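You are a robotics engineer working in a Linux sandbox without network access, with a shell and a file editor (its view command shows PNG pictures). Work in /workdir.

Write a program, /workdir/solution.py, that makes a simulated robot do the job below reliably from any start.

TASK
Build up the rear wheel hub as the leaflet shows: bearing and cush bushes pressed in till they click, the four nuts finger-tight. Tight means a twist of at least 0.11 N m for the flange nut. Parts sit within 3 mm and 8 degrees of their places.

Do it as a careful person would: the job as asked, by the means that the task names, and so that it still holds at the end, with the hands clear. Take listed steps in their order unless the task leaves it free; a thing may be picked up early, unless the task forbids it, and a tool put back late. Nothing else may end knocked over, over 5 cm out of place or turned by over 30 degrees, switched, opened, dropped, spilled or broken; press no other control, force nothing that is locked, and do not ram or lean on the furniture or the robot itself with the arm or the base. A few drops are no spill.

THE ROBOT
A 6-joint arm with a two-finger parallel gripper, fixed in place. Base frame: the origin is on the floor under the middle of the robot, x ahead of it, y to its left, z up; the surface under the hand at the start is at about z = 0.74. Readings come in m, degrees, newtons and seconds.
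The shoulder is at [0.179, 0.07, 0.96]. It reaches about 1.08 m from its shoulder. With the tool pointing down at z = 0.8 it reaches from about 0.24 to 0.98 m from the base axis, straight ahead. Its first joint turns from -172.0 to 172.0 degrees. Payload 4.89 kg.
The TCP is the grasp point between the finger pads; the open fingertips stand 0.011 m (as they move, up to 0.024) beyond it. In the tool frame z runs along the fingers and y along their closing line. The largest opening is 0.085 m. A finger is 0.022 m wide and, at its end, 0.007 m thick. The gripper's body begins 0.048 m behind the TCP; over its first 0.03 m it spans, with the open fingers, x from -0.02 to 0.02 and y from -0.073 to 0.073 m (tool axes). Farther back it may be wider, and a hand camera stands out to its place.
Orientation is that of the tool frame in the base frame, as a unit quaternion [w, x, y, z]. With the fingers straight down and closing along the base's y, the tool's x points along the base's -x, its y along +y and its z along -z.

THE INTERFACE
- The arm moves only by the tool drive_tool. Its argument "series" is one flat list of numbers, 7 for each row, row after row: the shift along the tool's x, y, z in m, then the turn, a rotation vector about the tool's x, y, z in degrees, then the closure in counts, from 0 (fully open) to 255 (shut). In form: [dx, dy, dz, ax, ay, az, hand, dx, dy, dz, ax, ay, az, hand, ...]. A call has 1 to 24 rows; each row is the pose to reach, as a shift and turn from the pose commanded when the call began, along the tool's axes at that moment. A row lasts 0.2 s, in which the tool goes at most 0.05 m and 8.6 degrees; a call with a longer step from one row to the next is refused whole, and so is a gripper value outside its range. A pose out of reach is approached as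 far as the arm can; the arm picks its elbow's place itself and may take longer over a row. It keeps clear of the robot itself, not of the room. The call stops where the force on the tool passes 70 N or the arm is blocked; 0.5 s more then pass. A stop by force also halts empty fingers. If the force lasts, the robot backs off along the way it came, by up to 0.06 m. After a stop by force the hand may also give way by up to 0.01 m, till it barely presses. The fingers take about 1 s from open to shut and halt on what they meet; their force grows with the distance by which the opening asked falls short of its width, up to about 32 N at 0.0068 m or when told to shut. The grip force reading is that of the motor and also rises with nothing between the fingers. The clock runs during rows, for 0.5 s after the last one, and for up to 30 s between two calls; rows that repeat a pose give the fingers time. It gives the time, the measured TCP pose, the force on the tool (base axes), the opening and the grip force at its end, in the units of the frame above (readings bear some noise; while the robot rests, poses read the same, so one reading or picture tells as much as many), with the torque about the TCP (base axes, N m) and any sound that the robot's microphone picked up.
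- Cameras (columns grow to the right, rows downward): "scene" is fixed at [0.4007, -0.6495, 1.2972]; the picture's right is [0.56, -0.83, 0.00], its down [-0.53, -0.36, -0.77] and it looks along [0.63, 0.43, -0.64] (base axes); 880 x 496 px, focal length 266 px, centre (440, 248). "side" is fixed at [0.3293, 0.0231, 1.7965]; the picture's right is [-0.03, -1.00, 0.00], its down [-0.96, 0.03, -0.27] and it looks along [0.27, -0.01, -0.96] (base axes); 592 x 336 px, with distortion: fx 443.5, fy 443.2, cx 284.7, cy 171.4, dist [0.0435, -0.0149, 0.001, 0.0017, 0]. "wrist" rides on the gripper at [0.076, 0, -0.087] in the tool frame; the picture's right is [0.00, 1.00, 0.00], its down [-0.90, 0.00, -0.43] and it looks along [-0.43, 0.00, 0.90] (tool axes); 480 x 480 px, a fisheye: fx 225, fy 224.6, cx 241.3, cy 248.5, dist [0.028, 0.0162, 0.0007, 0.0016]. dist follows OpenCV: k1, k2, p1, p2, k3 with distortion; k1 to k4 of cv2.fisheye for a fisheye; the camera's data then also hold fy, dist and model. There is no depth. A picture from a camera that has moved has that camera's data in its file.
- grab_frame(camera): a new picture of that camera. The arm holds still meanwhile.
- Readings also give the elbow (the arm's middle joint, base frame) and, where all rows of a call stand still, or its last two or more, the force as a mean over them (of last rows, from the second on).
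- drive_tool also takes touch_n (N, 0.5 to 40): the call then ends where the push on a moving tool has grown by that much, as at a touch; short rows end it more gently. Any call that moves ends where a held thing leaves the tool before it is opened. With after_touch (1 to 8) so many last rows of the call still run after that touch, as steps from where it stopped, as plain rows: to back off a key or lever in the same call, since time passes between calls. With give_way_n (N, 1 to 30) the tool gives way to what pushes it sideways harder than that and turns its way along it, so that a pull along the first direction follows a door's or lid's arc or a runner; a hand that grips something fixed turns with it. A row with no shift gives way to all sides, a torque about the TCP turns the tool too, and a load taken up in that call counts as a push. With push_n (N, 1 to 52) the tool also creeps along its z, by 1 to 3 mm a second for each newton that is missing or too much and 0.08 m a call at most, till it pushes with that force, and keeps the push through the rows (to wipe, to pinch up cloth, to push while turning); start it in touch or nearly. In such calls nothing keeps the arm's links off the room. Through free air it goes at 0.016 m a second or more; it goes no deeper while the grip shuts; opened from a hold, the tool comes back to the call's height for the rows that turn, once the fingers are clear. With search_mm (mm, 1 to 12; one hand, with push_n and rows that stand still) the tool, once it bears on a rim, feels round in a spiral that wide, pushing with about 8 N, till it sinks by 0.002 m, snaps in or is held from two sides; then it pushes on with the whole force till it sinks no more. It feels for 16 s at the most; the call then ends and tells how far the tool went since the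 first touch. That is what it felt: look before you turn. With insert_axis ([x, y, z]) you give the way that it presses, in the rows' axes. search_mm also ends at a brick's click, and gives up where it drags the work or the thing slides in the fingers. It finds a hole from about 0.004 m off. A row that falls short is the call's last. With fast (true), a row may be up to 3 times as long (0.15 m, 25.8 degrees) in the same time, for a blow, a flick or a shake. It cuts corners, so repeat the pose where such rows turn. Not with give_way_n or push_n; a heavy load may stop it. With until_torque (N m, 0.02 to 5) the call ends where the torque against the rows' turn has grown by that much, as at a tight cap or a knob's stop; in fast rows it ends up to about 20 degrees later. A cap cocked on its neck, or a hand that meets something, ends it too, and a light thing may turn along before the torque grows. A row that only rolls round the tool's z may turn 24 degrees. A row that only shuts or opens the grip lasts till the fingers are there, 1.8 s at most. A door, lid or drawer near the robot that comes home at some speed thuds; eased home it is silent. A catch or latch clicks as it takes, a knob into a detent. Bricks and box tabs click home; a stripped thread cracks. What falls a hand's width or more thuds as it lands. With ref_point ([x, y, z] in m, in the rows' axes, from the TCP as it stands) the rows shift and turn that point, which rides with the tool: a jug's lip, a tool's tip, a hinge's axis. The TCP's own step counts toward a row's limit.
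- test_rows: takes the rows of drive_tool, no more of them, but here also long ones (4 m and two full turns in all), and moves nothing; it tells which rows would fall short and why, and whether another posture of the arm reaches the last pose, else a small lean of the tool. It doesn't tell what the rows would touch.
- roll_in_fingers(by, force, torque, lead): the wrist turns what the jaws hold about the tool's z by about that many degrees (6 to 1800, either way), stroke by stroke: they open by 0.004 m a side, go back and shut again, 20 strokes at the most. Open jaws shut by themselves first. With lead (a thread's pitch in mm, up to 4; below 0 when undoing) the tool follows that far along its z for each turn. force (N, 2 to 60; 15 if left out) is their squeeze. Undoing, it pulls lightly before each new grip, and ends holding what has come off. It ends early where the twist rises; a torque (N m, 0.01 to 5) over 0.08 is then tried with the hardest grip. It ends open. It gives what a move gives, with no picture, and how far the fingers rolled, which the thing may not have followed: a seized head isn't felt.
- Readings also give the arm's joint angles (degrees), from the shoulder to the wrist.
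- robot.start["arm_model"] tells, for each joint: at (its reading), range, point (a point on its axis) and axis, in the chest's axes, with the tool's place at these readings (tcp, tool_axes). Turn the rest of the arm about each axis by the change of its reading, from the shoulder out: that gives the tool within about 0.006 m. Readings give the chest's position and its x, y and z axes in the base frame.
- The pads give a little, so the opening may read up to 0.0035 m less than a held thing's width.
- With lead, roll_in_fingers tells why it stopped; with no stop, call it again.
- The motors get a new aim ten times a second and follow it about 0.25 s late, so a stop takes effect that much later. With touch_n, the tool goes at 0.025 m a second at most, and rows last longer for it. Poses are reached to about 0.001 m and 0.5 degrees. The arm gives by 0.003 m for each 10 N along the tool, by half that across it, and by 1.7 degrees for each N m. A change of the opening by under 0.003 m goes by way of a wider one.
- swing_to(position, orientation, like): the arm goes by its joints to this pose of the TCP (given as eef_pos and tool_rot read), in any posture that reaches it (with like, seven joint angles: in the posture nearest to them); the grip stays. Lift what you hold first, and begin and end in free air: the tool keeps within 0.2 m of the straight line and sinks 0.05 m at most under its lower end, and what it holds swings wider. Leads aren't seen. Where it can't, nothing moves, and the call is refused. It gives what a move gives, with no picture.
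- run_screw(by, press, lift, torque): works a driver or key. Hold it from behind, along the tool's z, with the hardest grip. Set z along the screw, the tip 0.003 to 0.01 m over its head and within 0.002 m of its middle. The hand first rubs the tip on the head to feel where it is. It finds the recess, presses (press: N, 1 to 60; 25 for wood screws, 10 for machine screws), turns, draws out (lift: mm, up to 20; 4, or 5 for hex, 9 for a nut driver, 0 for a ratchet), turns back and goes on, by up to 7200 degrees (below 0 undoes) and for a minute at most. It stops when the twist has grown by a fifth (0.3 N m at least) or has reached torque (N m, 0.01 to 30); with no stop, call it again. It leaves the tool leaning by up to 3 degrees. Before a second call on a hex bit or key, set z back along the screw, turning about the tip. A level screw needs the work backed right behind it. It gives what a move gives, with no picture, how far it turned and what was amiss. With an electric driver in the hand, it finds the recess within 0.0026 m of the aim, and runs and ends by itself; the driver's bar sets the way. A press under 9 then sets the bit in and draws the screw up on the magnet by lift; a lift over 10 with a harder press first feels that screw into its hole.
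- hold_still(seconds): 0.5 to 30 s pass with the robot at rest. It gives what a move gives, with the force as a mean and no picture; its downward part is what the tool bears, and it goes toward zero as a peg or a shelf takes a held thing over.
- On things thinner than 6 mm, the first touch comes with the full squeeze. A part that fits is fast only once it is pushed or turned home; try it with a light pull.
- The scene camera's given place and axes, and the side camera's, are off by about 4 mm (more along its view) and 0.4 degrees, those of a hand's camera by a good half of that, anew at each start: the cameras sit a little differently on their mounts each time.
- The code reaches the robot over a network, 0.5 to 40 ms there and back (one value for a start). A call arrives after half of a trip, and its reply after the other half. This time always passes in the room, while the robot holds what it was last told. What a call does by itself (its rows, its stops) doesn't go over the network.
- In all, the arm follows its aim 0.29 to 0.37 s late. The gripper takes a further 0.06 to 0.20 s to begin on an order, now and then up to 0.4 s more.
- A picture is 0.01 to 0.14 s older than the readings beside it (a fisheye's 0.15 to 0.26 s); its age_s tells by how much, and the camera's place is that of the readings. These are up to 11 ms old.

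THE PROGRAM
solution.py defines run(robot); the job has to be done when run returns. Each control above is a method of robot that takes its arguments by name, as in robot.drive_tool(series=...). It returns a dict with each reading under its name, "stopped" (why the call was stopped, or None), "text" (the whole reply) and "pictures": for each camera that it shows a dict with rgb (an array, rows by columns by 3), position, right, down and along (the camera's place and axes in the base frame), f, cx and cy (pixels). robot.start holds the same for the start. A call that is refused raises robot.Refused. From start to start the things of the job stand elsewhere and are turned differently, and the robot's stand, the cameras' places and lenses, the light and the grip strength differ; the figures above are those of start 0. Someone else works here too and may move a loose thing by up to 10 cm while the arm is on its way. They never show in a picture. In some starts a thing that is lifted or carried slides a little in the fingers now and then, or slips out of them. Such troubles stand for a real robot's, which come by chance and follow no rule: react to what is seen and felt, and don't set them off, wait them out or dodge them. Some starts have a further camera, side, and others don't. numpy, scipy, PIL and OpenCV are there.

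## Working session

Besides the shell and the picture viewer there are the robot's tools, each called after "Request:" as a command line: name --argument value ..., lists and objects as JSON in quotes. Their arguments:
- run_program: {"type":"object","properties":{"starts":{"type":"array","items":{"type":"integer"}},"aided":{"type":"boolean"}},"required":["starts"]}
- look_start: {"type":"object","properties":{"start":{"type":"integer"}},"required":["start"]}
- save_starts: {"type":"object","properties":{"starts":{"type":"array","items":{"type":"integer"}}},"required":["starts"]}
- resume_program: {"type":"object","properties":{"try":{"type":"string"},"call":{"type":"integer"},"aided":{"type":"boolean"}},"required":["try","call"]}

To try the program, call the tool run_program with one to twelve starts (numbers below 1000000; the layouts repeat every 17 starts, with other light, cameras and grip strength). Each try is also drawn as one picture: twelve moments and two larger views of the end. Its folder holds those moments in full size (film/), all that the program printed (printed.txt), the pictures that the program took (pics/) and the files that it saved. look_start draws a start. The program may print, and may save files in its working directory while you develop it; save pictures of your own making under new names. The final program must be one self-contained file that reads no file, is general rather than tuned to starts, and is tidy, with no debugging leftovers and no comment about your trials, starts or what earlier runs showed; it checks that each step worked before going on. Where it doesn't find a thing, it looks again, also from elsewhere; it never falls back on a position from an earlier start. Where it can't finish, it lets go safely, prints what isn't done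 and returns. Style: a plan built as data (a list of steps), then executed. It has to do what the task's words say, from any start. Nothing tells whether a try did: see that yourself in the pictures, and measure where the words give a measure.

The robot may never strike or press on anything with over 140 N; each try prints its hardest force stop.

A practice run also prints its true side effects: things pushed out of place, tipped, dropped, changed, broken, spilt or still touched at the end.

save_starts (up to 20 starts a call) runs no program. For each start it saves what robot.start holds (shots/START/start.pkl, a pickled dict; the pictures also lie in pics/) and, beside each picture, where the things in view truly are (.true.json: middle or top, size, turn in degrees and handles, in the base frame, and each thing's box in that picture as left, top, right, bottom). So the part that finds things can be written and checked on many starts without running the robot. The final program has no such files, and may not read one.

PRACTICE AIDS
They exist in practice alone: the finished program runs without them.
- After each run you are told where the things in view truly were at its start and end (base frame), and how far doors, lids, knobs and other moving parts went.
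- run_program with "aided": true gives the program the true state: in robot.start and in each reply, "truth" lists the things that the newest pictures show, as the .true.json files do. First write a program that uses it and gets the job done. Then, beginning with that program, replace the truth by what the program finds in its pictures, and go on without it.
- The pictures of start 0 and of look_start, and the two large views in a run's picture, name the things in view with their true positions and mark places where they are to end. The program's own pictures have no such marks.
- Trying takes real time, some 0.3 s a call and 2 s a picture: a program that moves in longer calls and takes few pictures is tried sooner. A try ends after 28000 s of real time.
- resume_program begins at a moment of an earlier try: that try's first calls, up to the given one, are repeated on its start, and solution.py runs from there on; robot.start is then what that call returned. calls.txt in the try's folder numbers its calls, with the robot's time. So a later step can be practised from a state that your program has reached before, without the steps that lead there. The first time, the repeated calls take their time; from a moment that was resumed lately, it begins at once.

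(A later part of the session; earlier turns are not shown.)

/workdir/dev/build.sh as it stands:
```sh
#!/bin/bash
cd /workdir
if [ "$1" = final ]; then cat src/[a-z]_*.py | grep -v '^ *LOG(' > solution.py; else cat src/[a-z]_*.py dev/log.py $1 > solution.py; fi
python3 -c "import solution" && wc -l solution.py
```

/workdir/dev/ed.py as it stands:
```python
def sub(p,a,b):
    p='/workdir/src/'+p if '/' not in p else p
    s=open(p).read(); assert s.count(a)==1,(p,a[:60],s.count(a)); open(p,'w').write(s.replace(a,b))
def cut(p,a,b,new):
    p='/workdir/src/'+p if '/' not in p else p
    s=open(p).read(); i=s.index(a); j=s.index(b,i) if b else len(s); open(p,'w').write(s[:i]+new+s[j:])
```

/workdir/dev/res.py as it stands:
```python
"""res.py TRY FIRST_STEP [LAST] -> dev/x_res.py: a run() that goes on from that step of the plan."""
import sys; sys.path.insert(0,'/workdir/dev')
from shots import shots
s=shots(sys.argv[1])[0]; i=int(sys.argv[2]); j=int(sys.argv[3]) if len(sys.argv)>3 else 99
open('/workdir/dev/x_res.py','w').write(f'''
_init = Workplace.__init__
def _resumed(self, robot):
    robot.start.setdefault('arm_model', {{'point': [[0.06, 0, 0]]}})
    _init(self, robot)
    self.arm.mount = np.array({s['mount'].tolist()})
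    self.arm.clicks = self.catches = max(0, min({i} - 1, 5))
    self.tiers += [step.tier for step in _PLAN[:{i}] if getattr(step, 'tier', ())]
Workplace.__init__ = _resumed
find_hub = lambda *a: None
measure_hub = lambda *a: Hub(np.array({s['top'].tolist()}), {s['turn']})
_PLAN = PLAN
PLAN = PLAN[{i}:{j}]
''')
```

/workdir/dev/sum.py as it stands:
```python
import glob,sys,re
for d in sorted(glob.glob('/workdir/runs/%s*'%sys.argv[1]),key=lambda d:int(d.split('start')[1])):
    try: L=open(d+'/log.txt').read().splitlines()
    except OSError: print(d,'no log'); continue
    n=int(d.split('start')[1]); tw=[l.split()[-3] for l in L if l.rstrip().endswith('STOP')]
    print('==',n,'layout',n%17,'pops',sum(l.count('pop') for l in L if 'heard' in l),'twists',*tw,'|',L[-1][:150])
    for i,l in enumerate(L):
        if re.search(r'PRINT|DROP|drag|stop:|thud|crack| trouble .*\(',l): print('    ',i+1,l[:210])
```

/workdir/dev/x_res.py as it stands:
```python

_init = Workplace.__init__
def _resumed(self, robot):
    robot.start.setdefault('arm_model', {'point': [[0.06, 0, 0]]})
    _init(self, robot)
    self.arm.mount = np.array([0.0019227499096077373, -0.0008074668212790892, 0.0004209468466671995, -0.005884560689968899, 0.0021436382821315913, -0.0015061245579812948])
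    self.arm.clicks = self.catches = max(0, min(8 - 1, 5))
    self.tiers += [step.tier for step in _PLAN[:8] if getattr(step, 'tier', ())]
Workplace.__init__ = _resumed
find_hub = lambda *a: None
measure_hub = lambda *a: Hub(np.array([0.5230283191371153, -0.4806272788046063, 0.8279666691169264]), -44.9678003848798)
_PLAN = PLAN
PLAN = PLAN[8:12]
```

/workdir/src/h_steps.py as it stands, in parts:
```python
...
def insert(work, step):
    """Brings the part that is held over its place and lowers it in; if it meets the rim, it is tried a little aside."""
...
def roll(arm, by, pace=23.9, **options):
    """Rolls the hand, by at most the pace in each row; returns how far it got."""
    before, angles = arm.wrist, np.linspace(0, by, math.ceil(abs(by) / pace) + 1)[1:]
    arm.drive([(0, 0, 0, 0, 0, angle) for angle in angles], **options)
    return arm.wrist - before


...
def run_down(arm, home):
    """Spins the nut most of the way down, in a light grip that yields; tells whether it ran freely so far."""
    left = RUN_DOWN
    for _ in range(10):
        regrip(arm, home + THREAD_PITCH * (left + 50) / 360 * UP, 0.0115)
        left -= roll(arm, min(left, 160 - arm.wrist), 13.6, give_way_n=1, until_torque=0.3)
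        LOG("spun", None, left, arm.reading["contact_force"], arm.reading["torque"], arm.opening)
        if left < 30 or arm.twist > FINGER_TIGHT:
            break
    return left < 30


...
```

```bash
cd /workdir; python3 dev/sum.py 035; grep -v "inspect\|bore\|slide\|took" runs/035_start82/log.txt | cut -c1-170 | head -150
```

```text
== 82 layout 14 pops 1 twists 0.24 |   922 #376 end clicks 4 [('llar', [0.162, -0.482, 0.75], 0), (' nut', [0.744, -0.196, 0.746], 0), (' nut', [0.386, -0.345, 0.746], 0)]
     54 PRINT flange nut 2: drive_tool was refused: series must be a list of 7 to 168 entries
     77 PRINT flange nut 2: it does not go in
     97 PRINT flange nut 2: it does not go in
     117 PRINT flange nut 2: it does not go in
     137 PRINT flange nut 2: it does not go in
     157 PRINT flange nut 2: it does not go in
     177 PRINT flange nut 2: it does not go in
     197 PRINT flange nut 2: it does not go in
     199 PRINT Stopped at flange nut 2: too many tries have failed. Not done: flange nut 2, flange nut 3, flange nut 4.
  320 #0 begin
       sprocket 0.23
  341 #14 survey hub [ 0.523  -0.4806  0.828 ] -44.97 llar  nut  nut  nut ring ring  nut  nut
  364 #24 inhand opening 0.0132 true-thought [0.7, -0.1, 0.1] turn 0.0 tilt 1
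      heard pop at 367.8
  368 #26 lowered flange nut 1 reached 23.5 off [-0.0, 0.2] F [0.5, -0.6, -2.4]
       centre [-0.1 -0.4 -0.1]
       spun 1840.3 [0.0, -1.0, -0.3] [0.02, -0.03, 0.05] 0.0129
       centre [ 0.1  0.2 -0.6]
       spun 1540.6 [-0.7, 1.3, 0.8] [0.07, 0.0, 0.03] 0.0133
       centre [-0.4  0.4  0.5]
       spun 1240.6 [0.1, 0.0, 0.7] [0.01, -0.01, -0.01] 0.0129
       centre [0.6 0.1 0.2]
       centre [-0.4  0.   0. ]
       spun 940.9 [-0.2, -0.4, 0.6] [0.0, -0.03, 0.01] 0.0128
       centre [0.1 0.3 0.3]
       spun 640.8 [0.2, 1.0, 0.1] [-0.03, 0.01, 0.03] 0.013
       centre [-0.2 -0.1 -0.2]
       spun 341.1 [-0.8, 0.5, 0.6] [0.01, -0.01, 0.04] 0.0131
       centre [-0.3 -0.1 -0.1]
       spun 41.0 [0.0, 0.1, 0.1] [0.02, 0.02, 0.04] 0.0128
       centre [-0.  -0.2  0.2]
       spun -0.0 [-0.3, 0.3, -0.7] [-0.01, 0.01, -0.01] 0.0129
       centre [-0.1 -0.2  0.4]
       twist 15.1 [0.2, 0.8, 1.9] -0.03 0.0129 
       twist 14.7 [0.1, -0.5, 0.4] 0.06 0.0129 
       twist 12.6 [0.4, -0.2, 0.8] 0.24 0.0129 STOP
  497 #89 inhand opening 0.0133 true-thought [0.3, 0.1, -0.4] turn -0.0 tilt 1
  501 #91 lowered flange nut 2 reached 23.2 off [-0.2, -0.0] F [-0.7, 0.6, -0.8]
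       centre [-0.4  0.2  0.5]
       spun 1834.1 [-0.8, 0.0, -0.4] [0.05, 0.01, 0.05] 0.0131
       centre [-0.1  0.1 -0.2]
       spun 1534.3 [0.3, -0.1, -0.1] [0.0, -0.02, 0.06] 0.013
       centre [ 0.1 -0.4  0.1]
       spun 1234.2 [-0.9, 0.3, -1.1] [-0.01, 0.01, 0.05] 0.0128
       centre [ 0.4 -0.4  0.3]
       spun 934.3 [0.0, 0.3, 0.6] [-0.01, 0.02, 0.03] 0.0131
       centre [ 0.4 -0.4  0.4]
       spun 634.6 [0.0, 0.4, 1.1] [0.03, -0.03, 0.03] 0.0134
       centre [0.1 0.1 0.1]
       spun 334.6 [-0.5, 0.2, 0.6] [0.03, -0.04, 0.0] 0.0129
       centre [ 0.1 -0.5 -0. ]
       spun 34.4 [1.3, -3.6, -0.5] [-0.05, -0.01, 0.01] 0.0132
       centre [0.4 0.1 0.1]
       spun -0.0 [0.0, 0.0, 0.4] [-0.03, -0.01, 0.03] 0.0126
PRINT flange nut 2: drive_tool was refused: series must be a list of 7 to 168 entries
  597 #132 trouble clicks 4 []
       sprocket 0.26
  620 #147 survey hub [ 0.523  -0.4806  0.828 ] -44.97 llar  nut ring ring llar_  nut
  658 #160 inhand opening 0.0148 true-thought [-0.4, -0.1, -0.4] turn -0.0 tilt 0
  660 #162 lowered flange nut 2 reached 28.2 off [-0.4, -0.3] F [-0.4, 0.2, -0.2]
  661 #163 lowered flange nut 2 reached 28.2 off [-0.4, -0.2] F [-0.3, 0.3, -0.1]
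  663 #164 lowered flange nut 2 reached 28.2 off [-0.4, -0.1] F [-0.7, 0.3, 1.3]
  664 #166 inhand opening 0.0148 true-thought [-0.1, -0.2, -0.2] turn -0.0 tilt 0
  666 #168 lowered flange nut 2 reached 28.1 off [0.7, -0.4] F [-0.1, 0.3, 0.5]
  667 #169 lowered flange nut 2 reached 28.1 off [0.5, -0.3] F [-0.4, -0.5, 0.8]
  669 #170 lowered flange nut 2 reached 28.1 off [0.6, -0.2] F [-0.4, -0.1, 0.4]
  670 #172 inhand opening 0.0148 true-thought [0.1, -0.4, 0.3] turn -0.0 tilt 0
  672 #174 lowered flange nut 2 reached 28.0 off [-0.8, 0.4] F [0.1, 0.1, 1.2]
  674 #175 lowered flange nut 2 reached 28.0 off [-0.8, 0.4] F [-0.1, -0.2, 0.4]
  675 #176 lowered flange nut 2 reached 28.0 off [-0.8, 0.5] F [0.3, -0.1, 0.0]
PRINT flange nut 2: it does not go in
  676 #177 trouble clicks 4 []
  696 #192 inhand opening 0.0147 true-thought [-0.0, -0.3, -0.5] turn -0.0 tilt 0
  699 #194 lowered flange nut 2 reached 28.2 off [-0.2, -0.4] F [0.5, 0.3, -0.2]
  700 #195 lowered flange nut 2 reached 28.0 off [-0.6, 0.3] F [0.3, 0.6, -0.1]
  702 #196 lowered flange nut 2 reached 28.0 off [-0.6, 0.2] F [0.3, -1.7, 0.9]
  703 #198 inhand opening 0.0147 true-thought [-0.0, -0.2, 0.1] turn -0.0 tilt 0
  705 #200 lowered flange nut 2 reached 28.4 off [0.1, -0.6] F [-0.1, -0.6, 0.3]
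  707 #201 lowered flange nut 2 reached 28.2 off [0.8, -0.4] F [-0.3, 0.0, 1.1]
  708 #202 lowered flange nut 2 reached 28.2 off [0.8, -0.4] F [0.9, -0.3, 0.3]
  710 #204 inhand opening 0.0147 true-thought [0.5, 0.0, 0.2] turn -0.0 tilt 0
  712 #206 lowered flange nut 2 reached 28.1 off [-0.1, 0.5] F [0.0, 0.1, -0.4]
  713 #207 lowered flange nut 2 reached 28.1 off [-0.1, 0.5] F [0.4, -0.3, 0.6]
  715 #208 lowered flange nut 2 reached 28.1 off [-0.1, 0.5] F [0.5, -0.1, 0.7]
PRINT flange nut 2: it does not go in
  716 #209 trouble clicks 4 []
  736 #224 inhand opening 0.0148 true-thought [-0.5, -0.2, -0.5] turn -0.0 tilt 0
  738 #226 lowered flange nut 2 reached 28.1 off [0.2, 0.3] F [0.1, -0.2, -0.1]
  740 #227 lowered flange nut 2 reached 28.1 off [0.1, 0.3] F [-0.1, 0.2, -0.2]
  741 #228 lowered flange nut 2 reached 28.1 off [0.1, 0.3] F [0.1, -0.5, 1.2]
  742 #230 inhand opening 0.0148 true-thought [-0.1, -0.1, 0.4] turn -0.0 tilt 0
  745 #232 lowered flange nut 2 reached 28.1 off [0.6, -0.4] F [0.4, -0.9, -0.8]
  746 #233 lowered flange nut 2 reached 28.1 off [0.5, -0.4] F [-0.2, 0.1, 0.5]
  747 #234 lowered flange nut 2 reached 28.1 off [0.5, -0.3] F [-0.5, -0.4, 0.4]
  749 #236 inhand opening 0.0148 true-thought [-0.2, 0.4, -0.3] turn -0.0 tilt 0
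  751 #238 lowered flange nut 2 reached 28.1 off [-0.7, 0.3] F [0.3, -0.6, 0.1]
  752 #239 lowered flange nut 2 reached 28.2 off [0.0, 0.3] F [-0.1, 0.0, 0.0]
  754 #240 lowered flange nut 2 reached 28.2 off [-0.2, 0.2] F [-0.4, 0.1, -0.6]
PRINT flange nut 2: it does not go in
  755 #241 trouble clicks 4 []
  774 #256 inhand opening 0.0131 true-thought [-0.1, 0.1, -0.7] turn 0.0 tilt 1
  776 #258 lowered flange nut 2 reached 28.4 off [0.1, -0.6] F [0.3, 0.6, 0.1]
  778 #259 lowered flange nut 2 reached 28.4 off [0.2, -0.6] F [0.3, 0.0, 0.7]
  779 #260 lowered flange nut 2 reached 28.4 off [0.2, -0.6] F [-0.2, 0.1, -0.7]
  780 #262 inhand opening 0.0131 true-thought [-0.1, -0.2, -0.2] turn 0.0 tilt 1
  783 #264 lowered flange nut 2 reached 28.1 off [0.4, -0.4] F [-0.4, 0.7, 0.5]
  784 #265 lowered flange nut 2 reached 28.1 off [0.4, -1.0] F [0.9, 0.2, -0.2]
  786 #266 lowered flange nut 2 reached 28.1 off [0.4, -0.8] F [-0.2, 0.0, 0.1]
  787 #268 inhand opening 0.0131 true-thought [-0.8, -0.5, 0.3] turn 0.0 tilt 1
  789 #270 lowered flange nut 2 reached 28.3 off [-0.6, 1.1] F [-0.2, 0.6, 1.4]
  790 #271 lowered flange nut 2 reached 28.3 off [-0.6, 1.1] F [0.4, -0.2, 0.8]
  792 #272 lowered flange nut 2 reached 28.3 off [-0.7, 1.1] F [0.2, -0.1, 0.8]
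PRINT flange nut 2: it does not go in
  793 #273 trouble clicks 4 []
  812 #288 inhand opening 0.0126 true-thought [-0.6, 0.5, -0.1] turn 0.0 tilt 0
  815 #290 lowered flange nut 2 reached 28.1 off [-0.0, -0.6] F [0.6, -0.9, -0.6]
  816 #291 lowered flange nut 2 reached 28.1 off [-0.2, -0.1] F [0.3, 0.2, -0.8]
  817 #292 lowered flange nut 2 reached 27.9 off [-0.2, 0.0] F [-0.2, -0.5, 0.1]
  818 #294 inhand opening 0.0126 true-thought [0.4, -0.2, -0.2] turn 0.0 tilt 1
  821 #296 lowered flange nut 2 reached 28.2 off [1.4, -0.6] F [0.7, 0.0, 0.1]
  822 #297 lowered flange nut 2 reached 27.9 off [0.5, -0.7] F [-0.2, 0.8, 0.2]
  824 #298 lowered flange nut 2 reached 27.9 off [0.5, -0.6] F [0.5, -0.2, 0.3]
  825 #300 inhand opening 0.0126 true-thought [-0.2, -0.5, -0.5] turn 0.0 tilt 1
  827 #302 lowered flange nut 2 reached 28.0 off [-0.6, 0.8] F [-0.9, 0.5, 1.0]
  829 #303 lowered flange nut 2 reached 28.0 off [-0.6, 0.9] F [0.1, 0.3, 0.4]
  831 #304 lowered flange nut 2 reached 28.0 off [-0.7, 0.9] F [0.1, 0.5, 0.2]
PRINT flange nut 2: it does not go in
  832 #305 trouble clicks 4 []
  852 #320 inhand opening 0.0131 true-thought [-0.4, -0.2, -0.0] turn 0.0 tilt 1
  854 #322 lowered flange nut 2 reached 28.4 off [-0.3, 0.6] F [0.1, 0.6, -0.7]
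  855 #323 lowered flange nut 2 reached 28.4 off [-0.3, 0.6] F [0.7, 0.1, 0.5]
  857 #324 lowered flange nut 2 reached 28.4 off [-0.2, 0.3] F [0.0, 0.3, -0.6]
  858 #326 inhand opening 0.0131 true-thought [0.0, -0.1, -0.0] turn 0.0 tilt 0
  860 #328 lowered flange nut 2 reached 28.3 off [0.9, -0.7] F [0.7, -0.5, 0.4]
  862 #329 lowered flange nut 2 reached 28.3 off [0.9, -0.6] F [-0.2, -0.5, 0.5]
  863 #330 lowered flange nut 2 reached 28.3 off [0.9, -0.6] F [-0.2, 0.0, 0.8]
  865 #332 inhand opening 0.0129 true-thought [-0.0, -0.3, -0.2] turn 0.0 tilt 0
  867 #334 lowered flange nut 2 reached 28.4 off [-0.3, 0.8] F [0.0, -0.7, 0.3]
  868 #335 lowered flange nut 2 reached 28.4 off [-0.3, 0.8] F [-0.5, 0.1, 0.4]
  869 #336 lowered flange nut 2 reached 28.4 off [-0.3, 0.8] F [0.0, -0.1, -0.1]
PRINT flange nut 2: it does not go in
  871 #337 trouble clicks 4 []
  890 #352 inhand opening 0.0128 true-thought [0.5, 0.1, -0.1] turn 0.0 tilt 0
  893 #354 lowered flange nut 2 reached 28.0 off [0.1, -0.3] F [0.0, 0.0, 0.7]
  894 #355 lowered flange nut 2 reached 28.0 off [-0.5, -0.4] F [0.8, 0.2, 1.1]
  896 #356 lowered flange nut 2 reached 28.0 off [-0.0, 0.1] F [-0.5, 1.1, 0.8]
  897 #358 inhand opening 0.0128 true-thought [0.0, -0.4, -0.6] turn 0.0 tilt 0
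  899 #360 lowered flange nut 2 reached 27.9 off [0.7, -0.6] F [-0.2, -1.1, 1.5]
  900 #361 lowered flange nut 2 reached 27.9 off [0.6, -0.6] F [0.2, -0.2, 0.8]
  902 #362 lowered flange nut 2 reached 27.9 off [1.2, -0.5] F [0.4, 0.3, 0.8]
  903 #364 inhand opening 0.0128 true-thought [-0.4, 0.0, -0.0] turn 0.0 tilt 0
  906 #366 lowered flange nut 2 reached 27.9 off [-0.2, -0.2] F [-0.3, 0.3, 1.4]
  907 #367 lowered flange nut 2 reached 27.9 off [-0.2, -0.1] F [0.2, -1.1, 1.5]
  908 #368 lowered flange nut 2 reached 27.9 off [-0.4, 0.5] F [0.8, 0.1, 0.1]
PRINT flange nut 2: it does not go in
  910 #369 trouble clicks 4 []
PRINT Stopped at flange nut 2: too many tries have failed. Not done: flange nut 2, flange nut 3, flange nut 4.
  922 #376 end clicks 4 [('llar', [0.162, -0.482, 0.75], 0), (' nut', [0.744, -0.196, 0.746], 0), (' nut', [0.386, -0.345, 0.746], 0)]
```

```bash
cd /workdir; python3 - <<'E'
import sys; sys.path.insert(0,'dev')
from ed import *
sub('h_steps.py','np.linspace(0, by, math.ceil(abs(by) / pace) + 1)[1:]','np.linspace(0, by, int(abs(by) / pace) + 2)[1:]')
sub('h_steps.py','if left < 30 or','if left < 60 or')
sub('h_steps.py','return left < 30','return left < 60')
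E
python3 dev/res.py 029_start84 8 13; dev/build.sh dev/x_res.py
```

```text
1428 solution.py
```

Request:
resume_program --try "029_start84" --call 247 --aided true

```text
start 84: the program ran to its end; ended at 992 s after 305 calls; force stops 0; side effects: none; picture: runs/036_start84/film.png
truly, at the start (base frame, m): distance tube middle [0.63, 0.297, 0.762], turned -113.0 degrees; sprocket carrier middle [0.799, 0.335, 0.761], turned 161.0 degrees; bright drive sprocket middle [0.249, 0.52, 0.757], turned -18.0 degrees; axle collar middle [0.559, 0.271, 0.75], turned 174.0 degrees; wheel bearing middle [0.578, 0.346, 0.746], turned 106.0 degrees; cush bush middle [0.664, 0.128, 0.752], turned -107.0 degrees; cush bush middle [0.661, 0.424, 0.752], turned -53.0 degrees; cush bush middle [0.476, 0.237, 0.752], turned -18.0 degrees; cush bush middle [0.662, 0.364, 0.752], turned 145.0 degrees; flange nut middle [0.353, 0.392, 0.746], turned 101.0 degrees; flange nut middle [0.483, 0.633, 0.746], turned -75.0 degrees; flange nut middle [0.63, 0.46, 0.746], turned 37.0 degrees; flange nut middle [0.542, 0.541, 0.746], turned -132.0 degrees; sprocket board middle [0.249, 0.52, 0.747], turned -18.0 degrees
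truly, at the end (base frame, m): distance tube middle [0.481, 0.453, 0.793], turned -30.0 degrees; sprocket carrier middle [0.481, 0.453, 0.833], turned 134.0 degrees; bright drive sprocket middle [0.481, 0.453, 0.841], turned 44.0 degrees; axle collar middle [0.559, 0.271, 0.75], turned 174.0 degrees; wheel bearing middle [0.481, 0.453, 0.822], turned 66.0 degrees; cush bush middle [0.507, 0.426, 0.818], turned -106.0 degrees; cush bush middle [0.507, 0.479, 0.818], turned -103.0 degrees; cush bush middle [0.455, 0.479, 0.818], turned -14.0 degrees; cush bush middle [0.455, 0.426, 0.818], turned 134.0 degrees; flange nut middle [0.48, 0.41, 0.85], turned 4.0 degrees; flange nut middle [0.524, 0.452, 0.85], turned -148.0 degrees; flange nut middle [0.438, 0.453, 0.85], turned 19.0 degrees; flange nut middle [0.481, 0.496, 0.85], turned -119.0 degrees; sprocket board middle [0.249, 0.52, 0.747], turned -18.0 degrees; hub leaflet middle [0.632, 0.69, 0.873], turned -40.0 degrees
```

```bash
cd /workdir; python3 dev/sum.py 036; grep -v "inspect\|bore\|slide\|took\|centre" runs/036_start84/log.txt | cut -c1-170 | head -150
```

```text
== 84 layout 16 pops 3 twists 0.25 0.21 0.21 0.23 |   992 #304 end clicks 5 [('llar', [0.559, 0.271, 0.75], 0)]
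  405 #0 begin
       sprocket 0.22
  426 #14 survey hub [0.4804 0.453  0.828 ] 44.92  nut llar ring ring  nut  nut  nut  nut
  472 #35 inhand opening 0.0127 true-thought [0.3, -0.1, -0.0] turn -0.0 tilt 0
  476 #37 lowered flange nut 1 reached 23.51 off [0.1, -0.1] F [-0.7, 0.2, -2.4]
       spun 1842.7 [0.2, 0.5, 0.0] [0.01, 0.01, 0.01] 0.0132
       spun 1543.0 [0.5, -1.2, 0.1] [0.02, 0.01, 0.04] 0.0131
       spun 1243.1 [0.9, -0.6, 0.4] [-0.02, 0.0, -0.01] 0.0133
       spun 943.1 [-1.0, -0.5, -0.4] [0.01, -0.01, -0.04] 0.013
       spun 642.8 [0.9, 0.0, -0.7] [0.03, 0.01, -0.01] 0.0131
       spun 342.8 [0.0, -0.3, -0.7] [0.01, -0.01, 0.01] 0.0129
       spun 43.4 [-0.7, -0.7, -0.4] [0.0, 0.04, -0.01] 0.013
       twist 14.7 [3.0, 0.1, -0.3] 0.02 0.0136 
       twist 14.8 [2.0, -3.0, -0.1] -0.01 0.0136 
       twist 14.8 [3.4, 0.4, 0.7] 0.03 0.0126 
       twist 15.2 [3.0, 1.0, -0.3] 0.02 0.0126 
       twist 14.6 [-0.2, 0.4, -2.0] 0.01 0.0126 
      heard pop at 579.2
       twist 14.9 [3.0, -0.4, -0.3] 0.25 0.0129 STOP
  595 #100 inhand opening 0.0131 true-thought [0.0, -0.5, -0.4] turn 0.0 tilt 0
      heard pop at 598.4
  598 #102 lowered flange nut 2 reached 23.6 off [0.3, -0.2] F [0.7, -0.7, -3.0]
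       spun 1836.6 [-0.1, -0.8, 0.2] [0.0, -0.01, 0.02] 0.0129
       spun 1536.4 [-0.2, -0.3, -0.5] [0.01, 0.05, 0.01] 0.0134
      heard pop, snap at 634.2
       spun 1236.4 [-0.4, 0.1, 0.7] [-0.03, 0.0, -0.03] 0.0128
      heard snap, snap at 635.3
       spun 936.4 [0.4, -1.0, 0.1] [0.0, -0.03, -0.02] 0.013
       spun 636.7 [0.5, -1.0, 0.7] [-0.02, 0.02, 0.05] 0.0132
       spun 337.0 [-1.0, -0.5, -0.6] [-0.05, 0.01, 0.0] 0.0128
       spun 37.1 [0.2, -0.9, 0.2] [0.0, -0.03, 0.03] 0.0131
       twist 14.9 [0.9, 3.7, 0.0] 0.01 0.0128 
       twist 14.5 [-3.0, 3.1, 0.7] -0.01 0.0128 
       twist 15.1 [-2.9, 3.2, -0.6] 0.04 0.0128 
       twist 14.6 [0.1, -0.1, 0.1] 0.02 0.0128 
       twist 15.1 [0.6, 0.6, 0.4] 0.02 0.0128 
       twist 15.0 [-0.6, -0.6, 0.1] -0.01 0.0128 
       twist 15.3 [3.2, 1.0, 0.6] 0.02 0.0128 
       twist 15.1 [3.2, 1.4, -0.2] 0.07 0.0128 
       twist 11.5 [0.2, 0.1, 0.3] 0.11 0.0131 
       twist 8.0 [-0.1, -0.6, 0.4] 0.21 0.0131 STOP
  717 #167 inhand opening 0.0148 true-thought [0.2, 0.2, -0.0] turn 0.0 tilt 0
  720 #169 lowered flange nut 3 reached 23.6 off [0.3, -0.1] F [1.1, 0.5, -0.2]
       spun 1811.4 [-0.2, -0.1, 1.0] [0.03, -0.01, 0.03] 0.013
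       spun 1512.2 [0.5, 0.0, 0.0] [0.01, 0.01, 0.0] 0.0132
       spun 1212.2 [0.1, -1.3, 0.4] [0.01, 0.0, -0.02] 0.013
       spun 912.2 [-0.4, -0.6, 0.4] [0.0, 0.0, -0.01] 0.0131
       spun 612.4 [0.5, -0.2, -0.5] [-0.01, -0.07, 0.01] 0.0133
       spun 312.2 [-3.2, -0.2, 0.5] [-0.03, 0.05, 0.0] 0.0131
       spun 12.3 [0.3, -0.1, -0.2] [-0.01, 0.01, 0.03] 0.0129
       twist 14.6 [0.6, 0.2, -0.2] 0.0 0.013 
       twist 14.7 [-2.6, -0.5, 1.2] -0.03 0.013 
       twist 15.1 [-0.2, 3.2, 0.2] 0.05 0.013 
       twist 13.4 [-0.2, 4.2, 0.0] 0.09 0.013 
       twist 9.9 [0.0, 1.1, -0.3] 0.18 0.0131 
       twist 3.0 [-2.3, 0.0, -0.5] 0.21 0.0131 STOP
  834 #227 inhand opening 0.0149 true-thought [0.0, 0.3, -0.3] turn 0.0 tilt 0
  838 #229 lowered flange nut 4 reached 24.0 off [-0.0, -0.1] F [-0.5, 0.9, -2.0]
       spun 1807.6 [-1.1, -0.3, 0.1] [-0.03, 0.05, 0.0] 0.0131
       spun 1507.7 [-0.6, 0.7, -0.5] [0.02, 0.0, 0.0] 0.0131
       spun 1207.9 [-0.6, 0.1, 0.2] [-0.04, 0.0, 0.0] 0.0126
       spun 907.3 [0.4, 0.0, 0.6] [-0.01, -0.02, 0.01] 0.0132
       spun 607.5 [-3.5, -1.3, 0.0] [-0.03, 0.03, 0.02] 0.0133
       spun 307.4 [-1.3, 0.3, 0.1] [-0.04, 0.03, 0.02] 0.0126
       spun 7.4 [-0.6, -0.2, 0.9] [0.0, 0.04, -0.02] 0.0133
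       twist 14.9 [0.4, -0.5, 0.1] -0.02 0.0129 
       twist 15.1 [-0.4, 0.4, -0.7] 0.01 0.0129 
       twist 14.9 [0.5, 0.7, 1.7] 0.03 0.0129 
       twist 14.8 [0.6, 1.3, 0.4] -0.05 0.0128 
       twist 15.1 [-0.7, -0.3, 0.5] 0.0 0.0128 
       twist 15.1 [1.4, -2.3, 0.5] 0.03 0.0128 
       twist 14.9 [1.3, -1.9, -0.1] 0.11 0.0133 
       twist 8.2 [0.5, -2.3, 0.7] 0.23 0.0133 STOP
  956 #288 top 10 N excess 0.4 clicks 5
  967 #293 top 10 N excess 0.1 clicks 5
  979 #298 top 10 N excess 0.0 clicks 5
  990 #303 top 10 N excess 0.1 clicks 5
  992 #304 end clicks 5 [('llar', [0.559, 0.271, 0.75], 0)]
```

```bash
cd /workdir; dev/build.sh
```

```text
1415 solution.py
```

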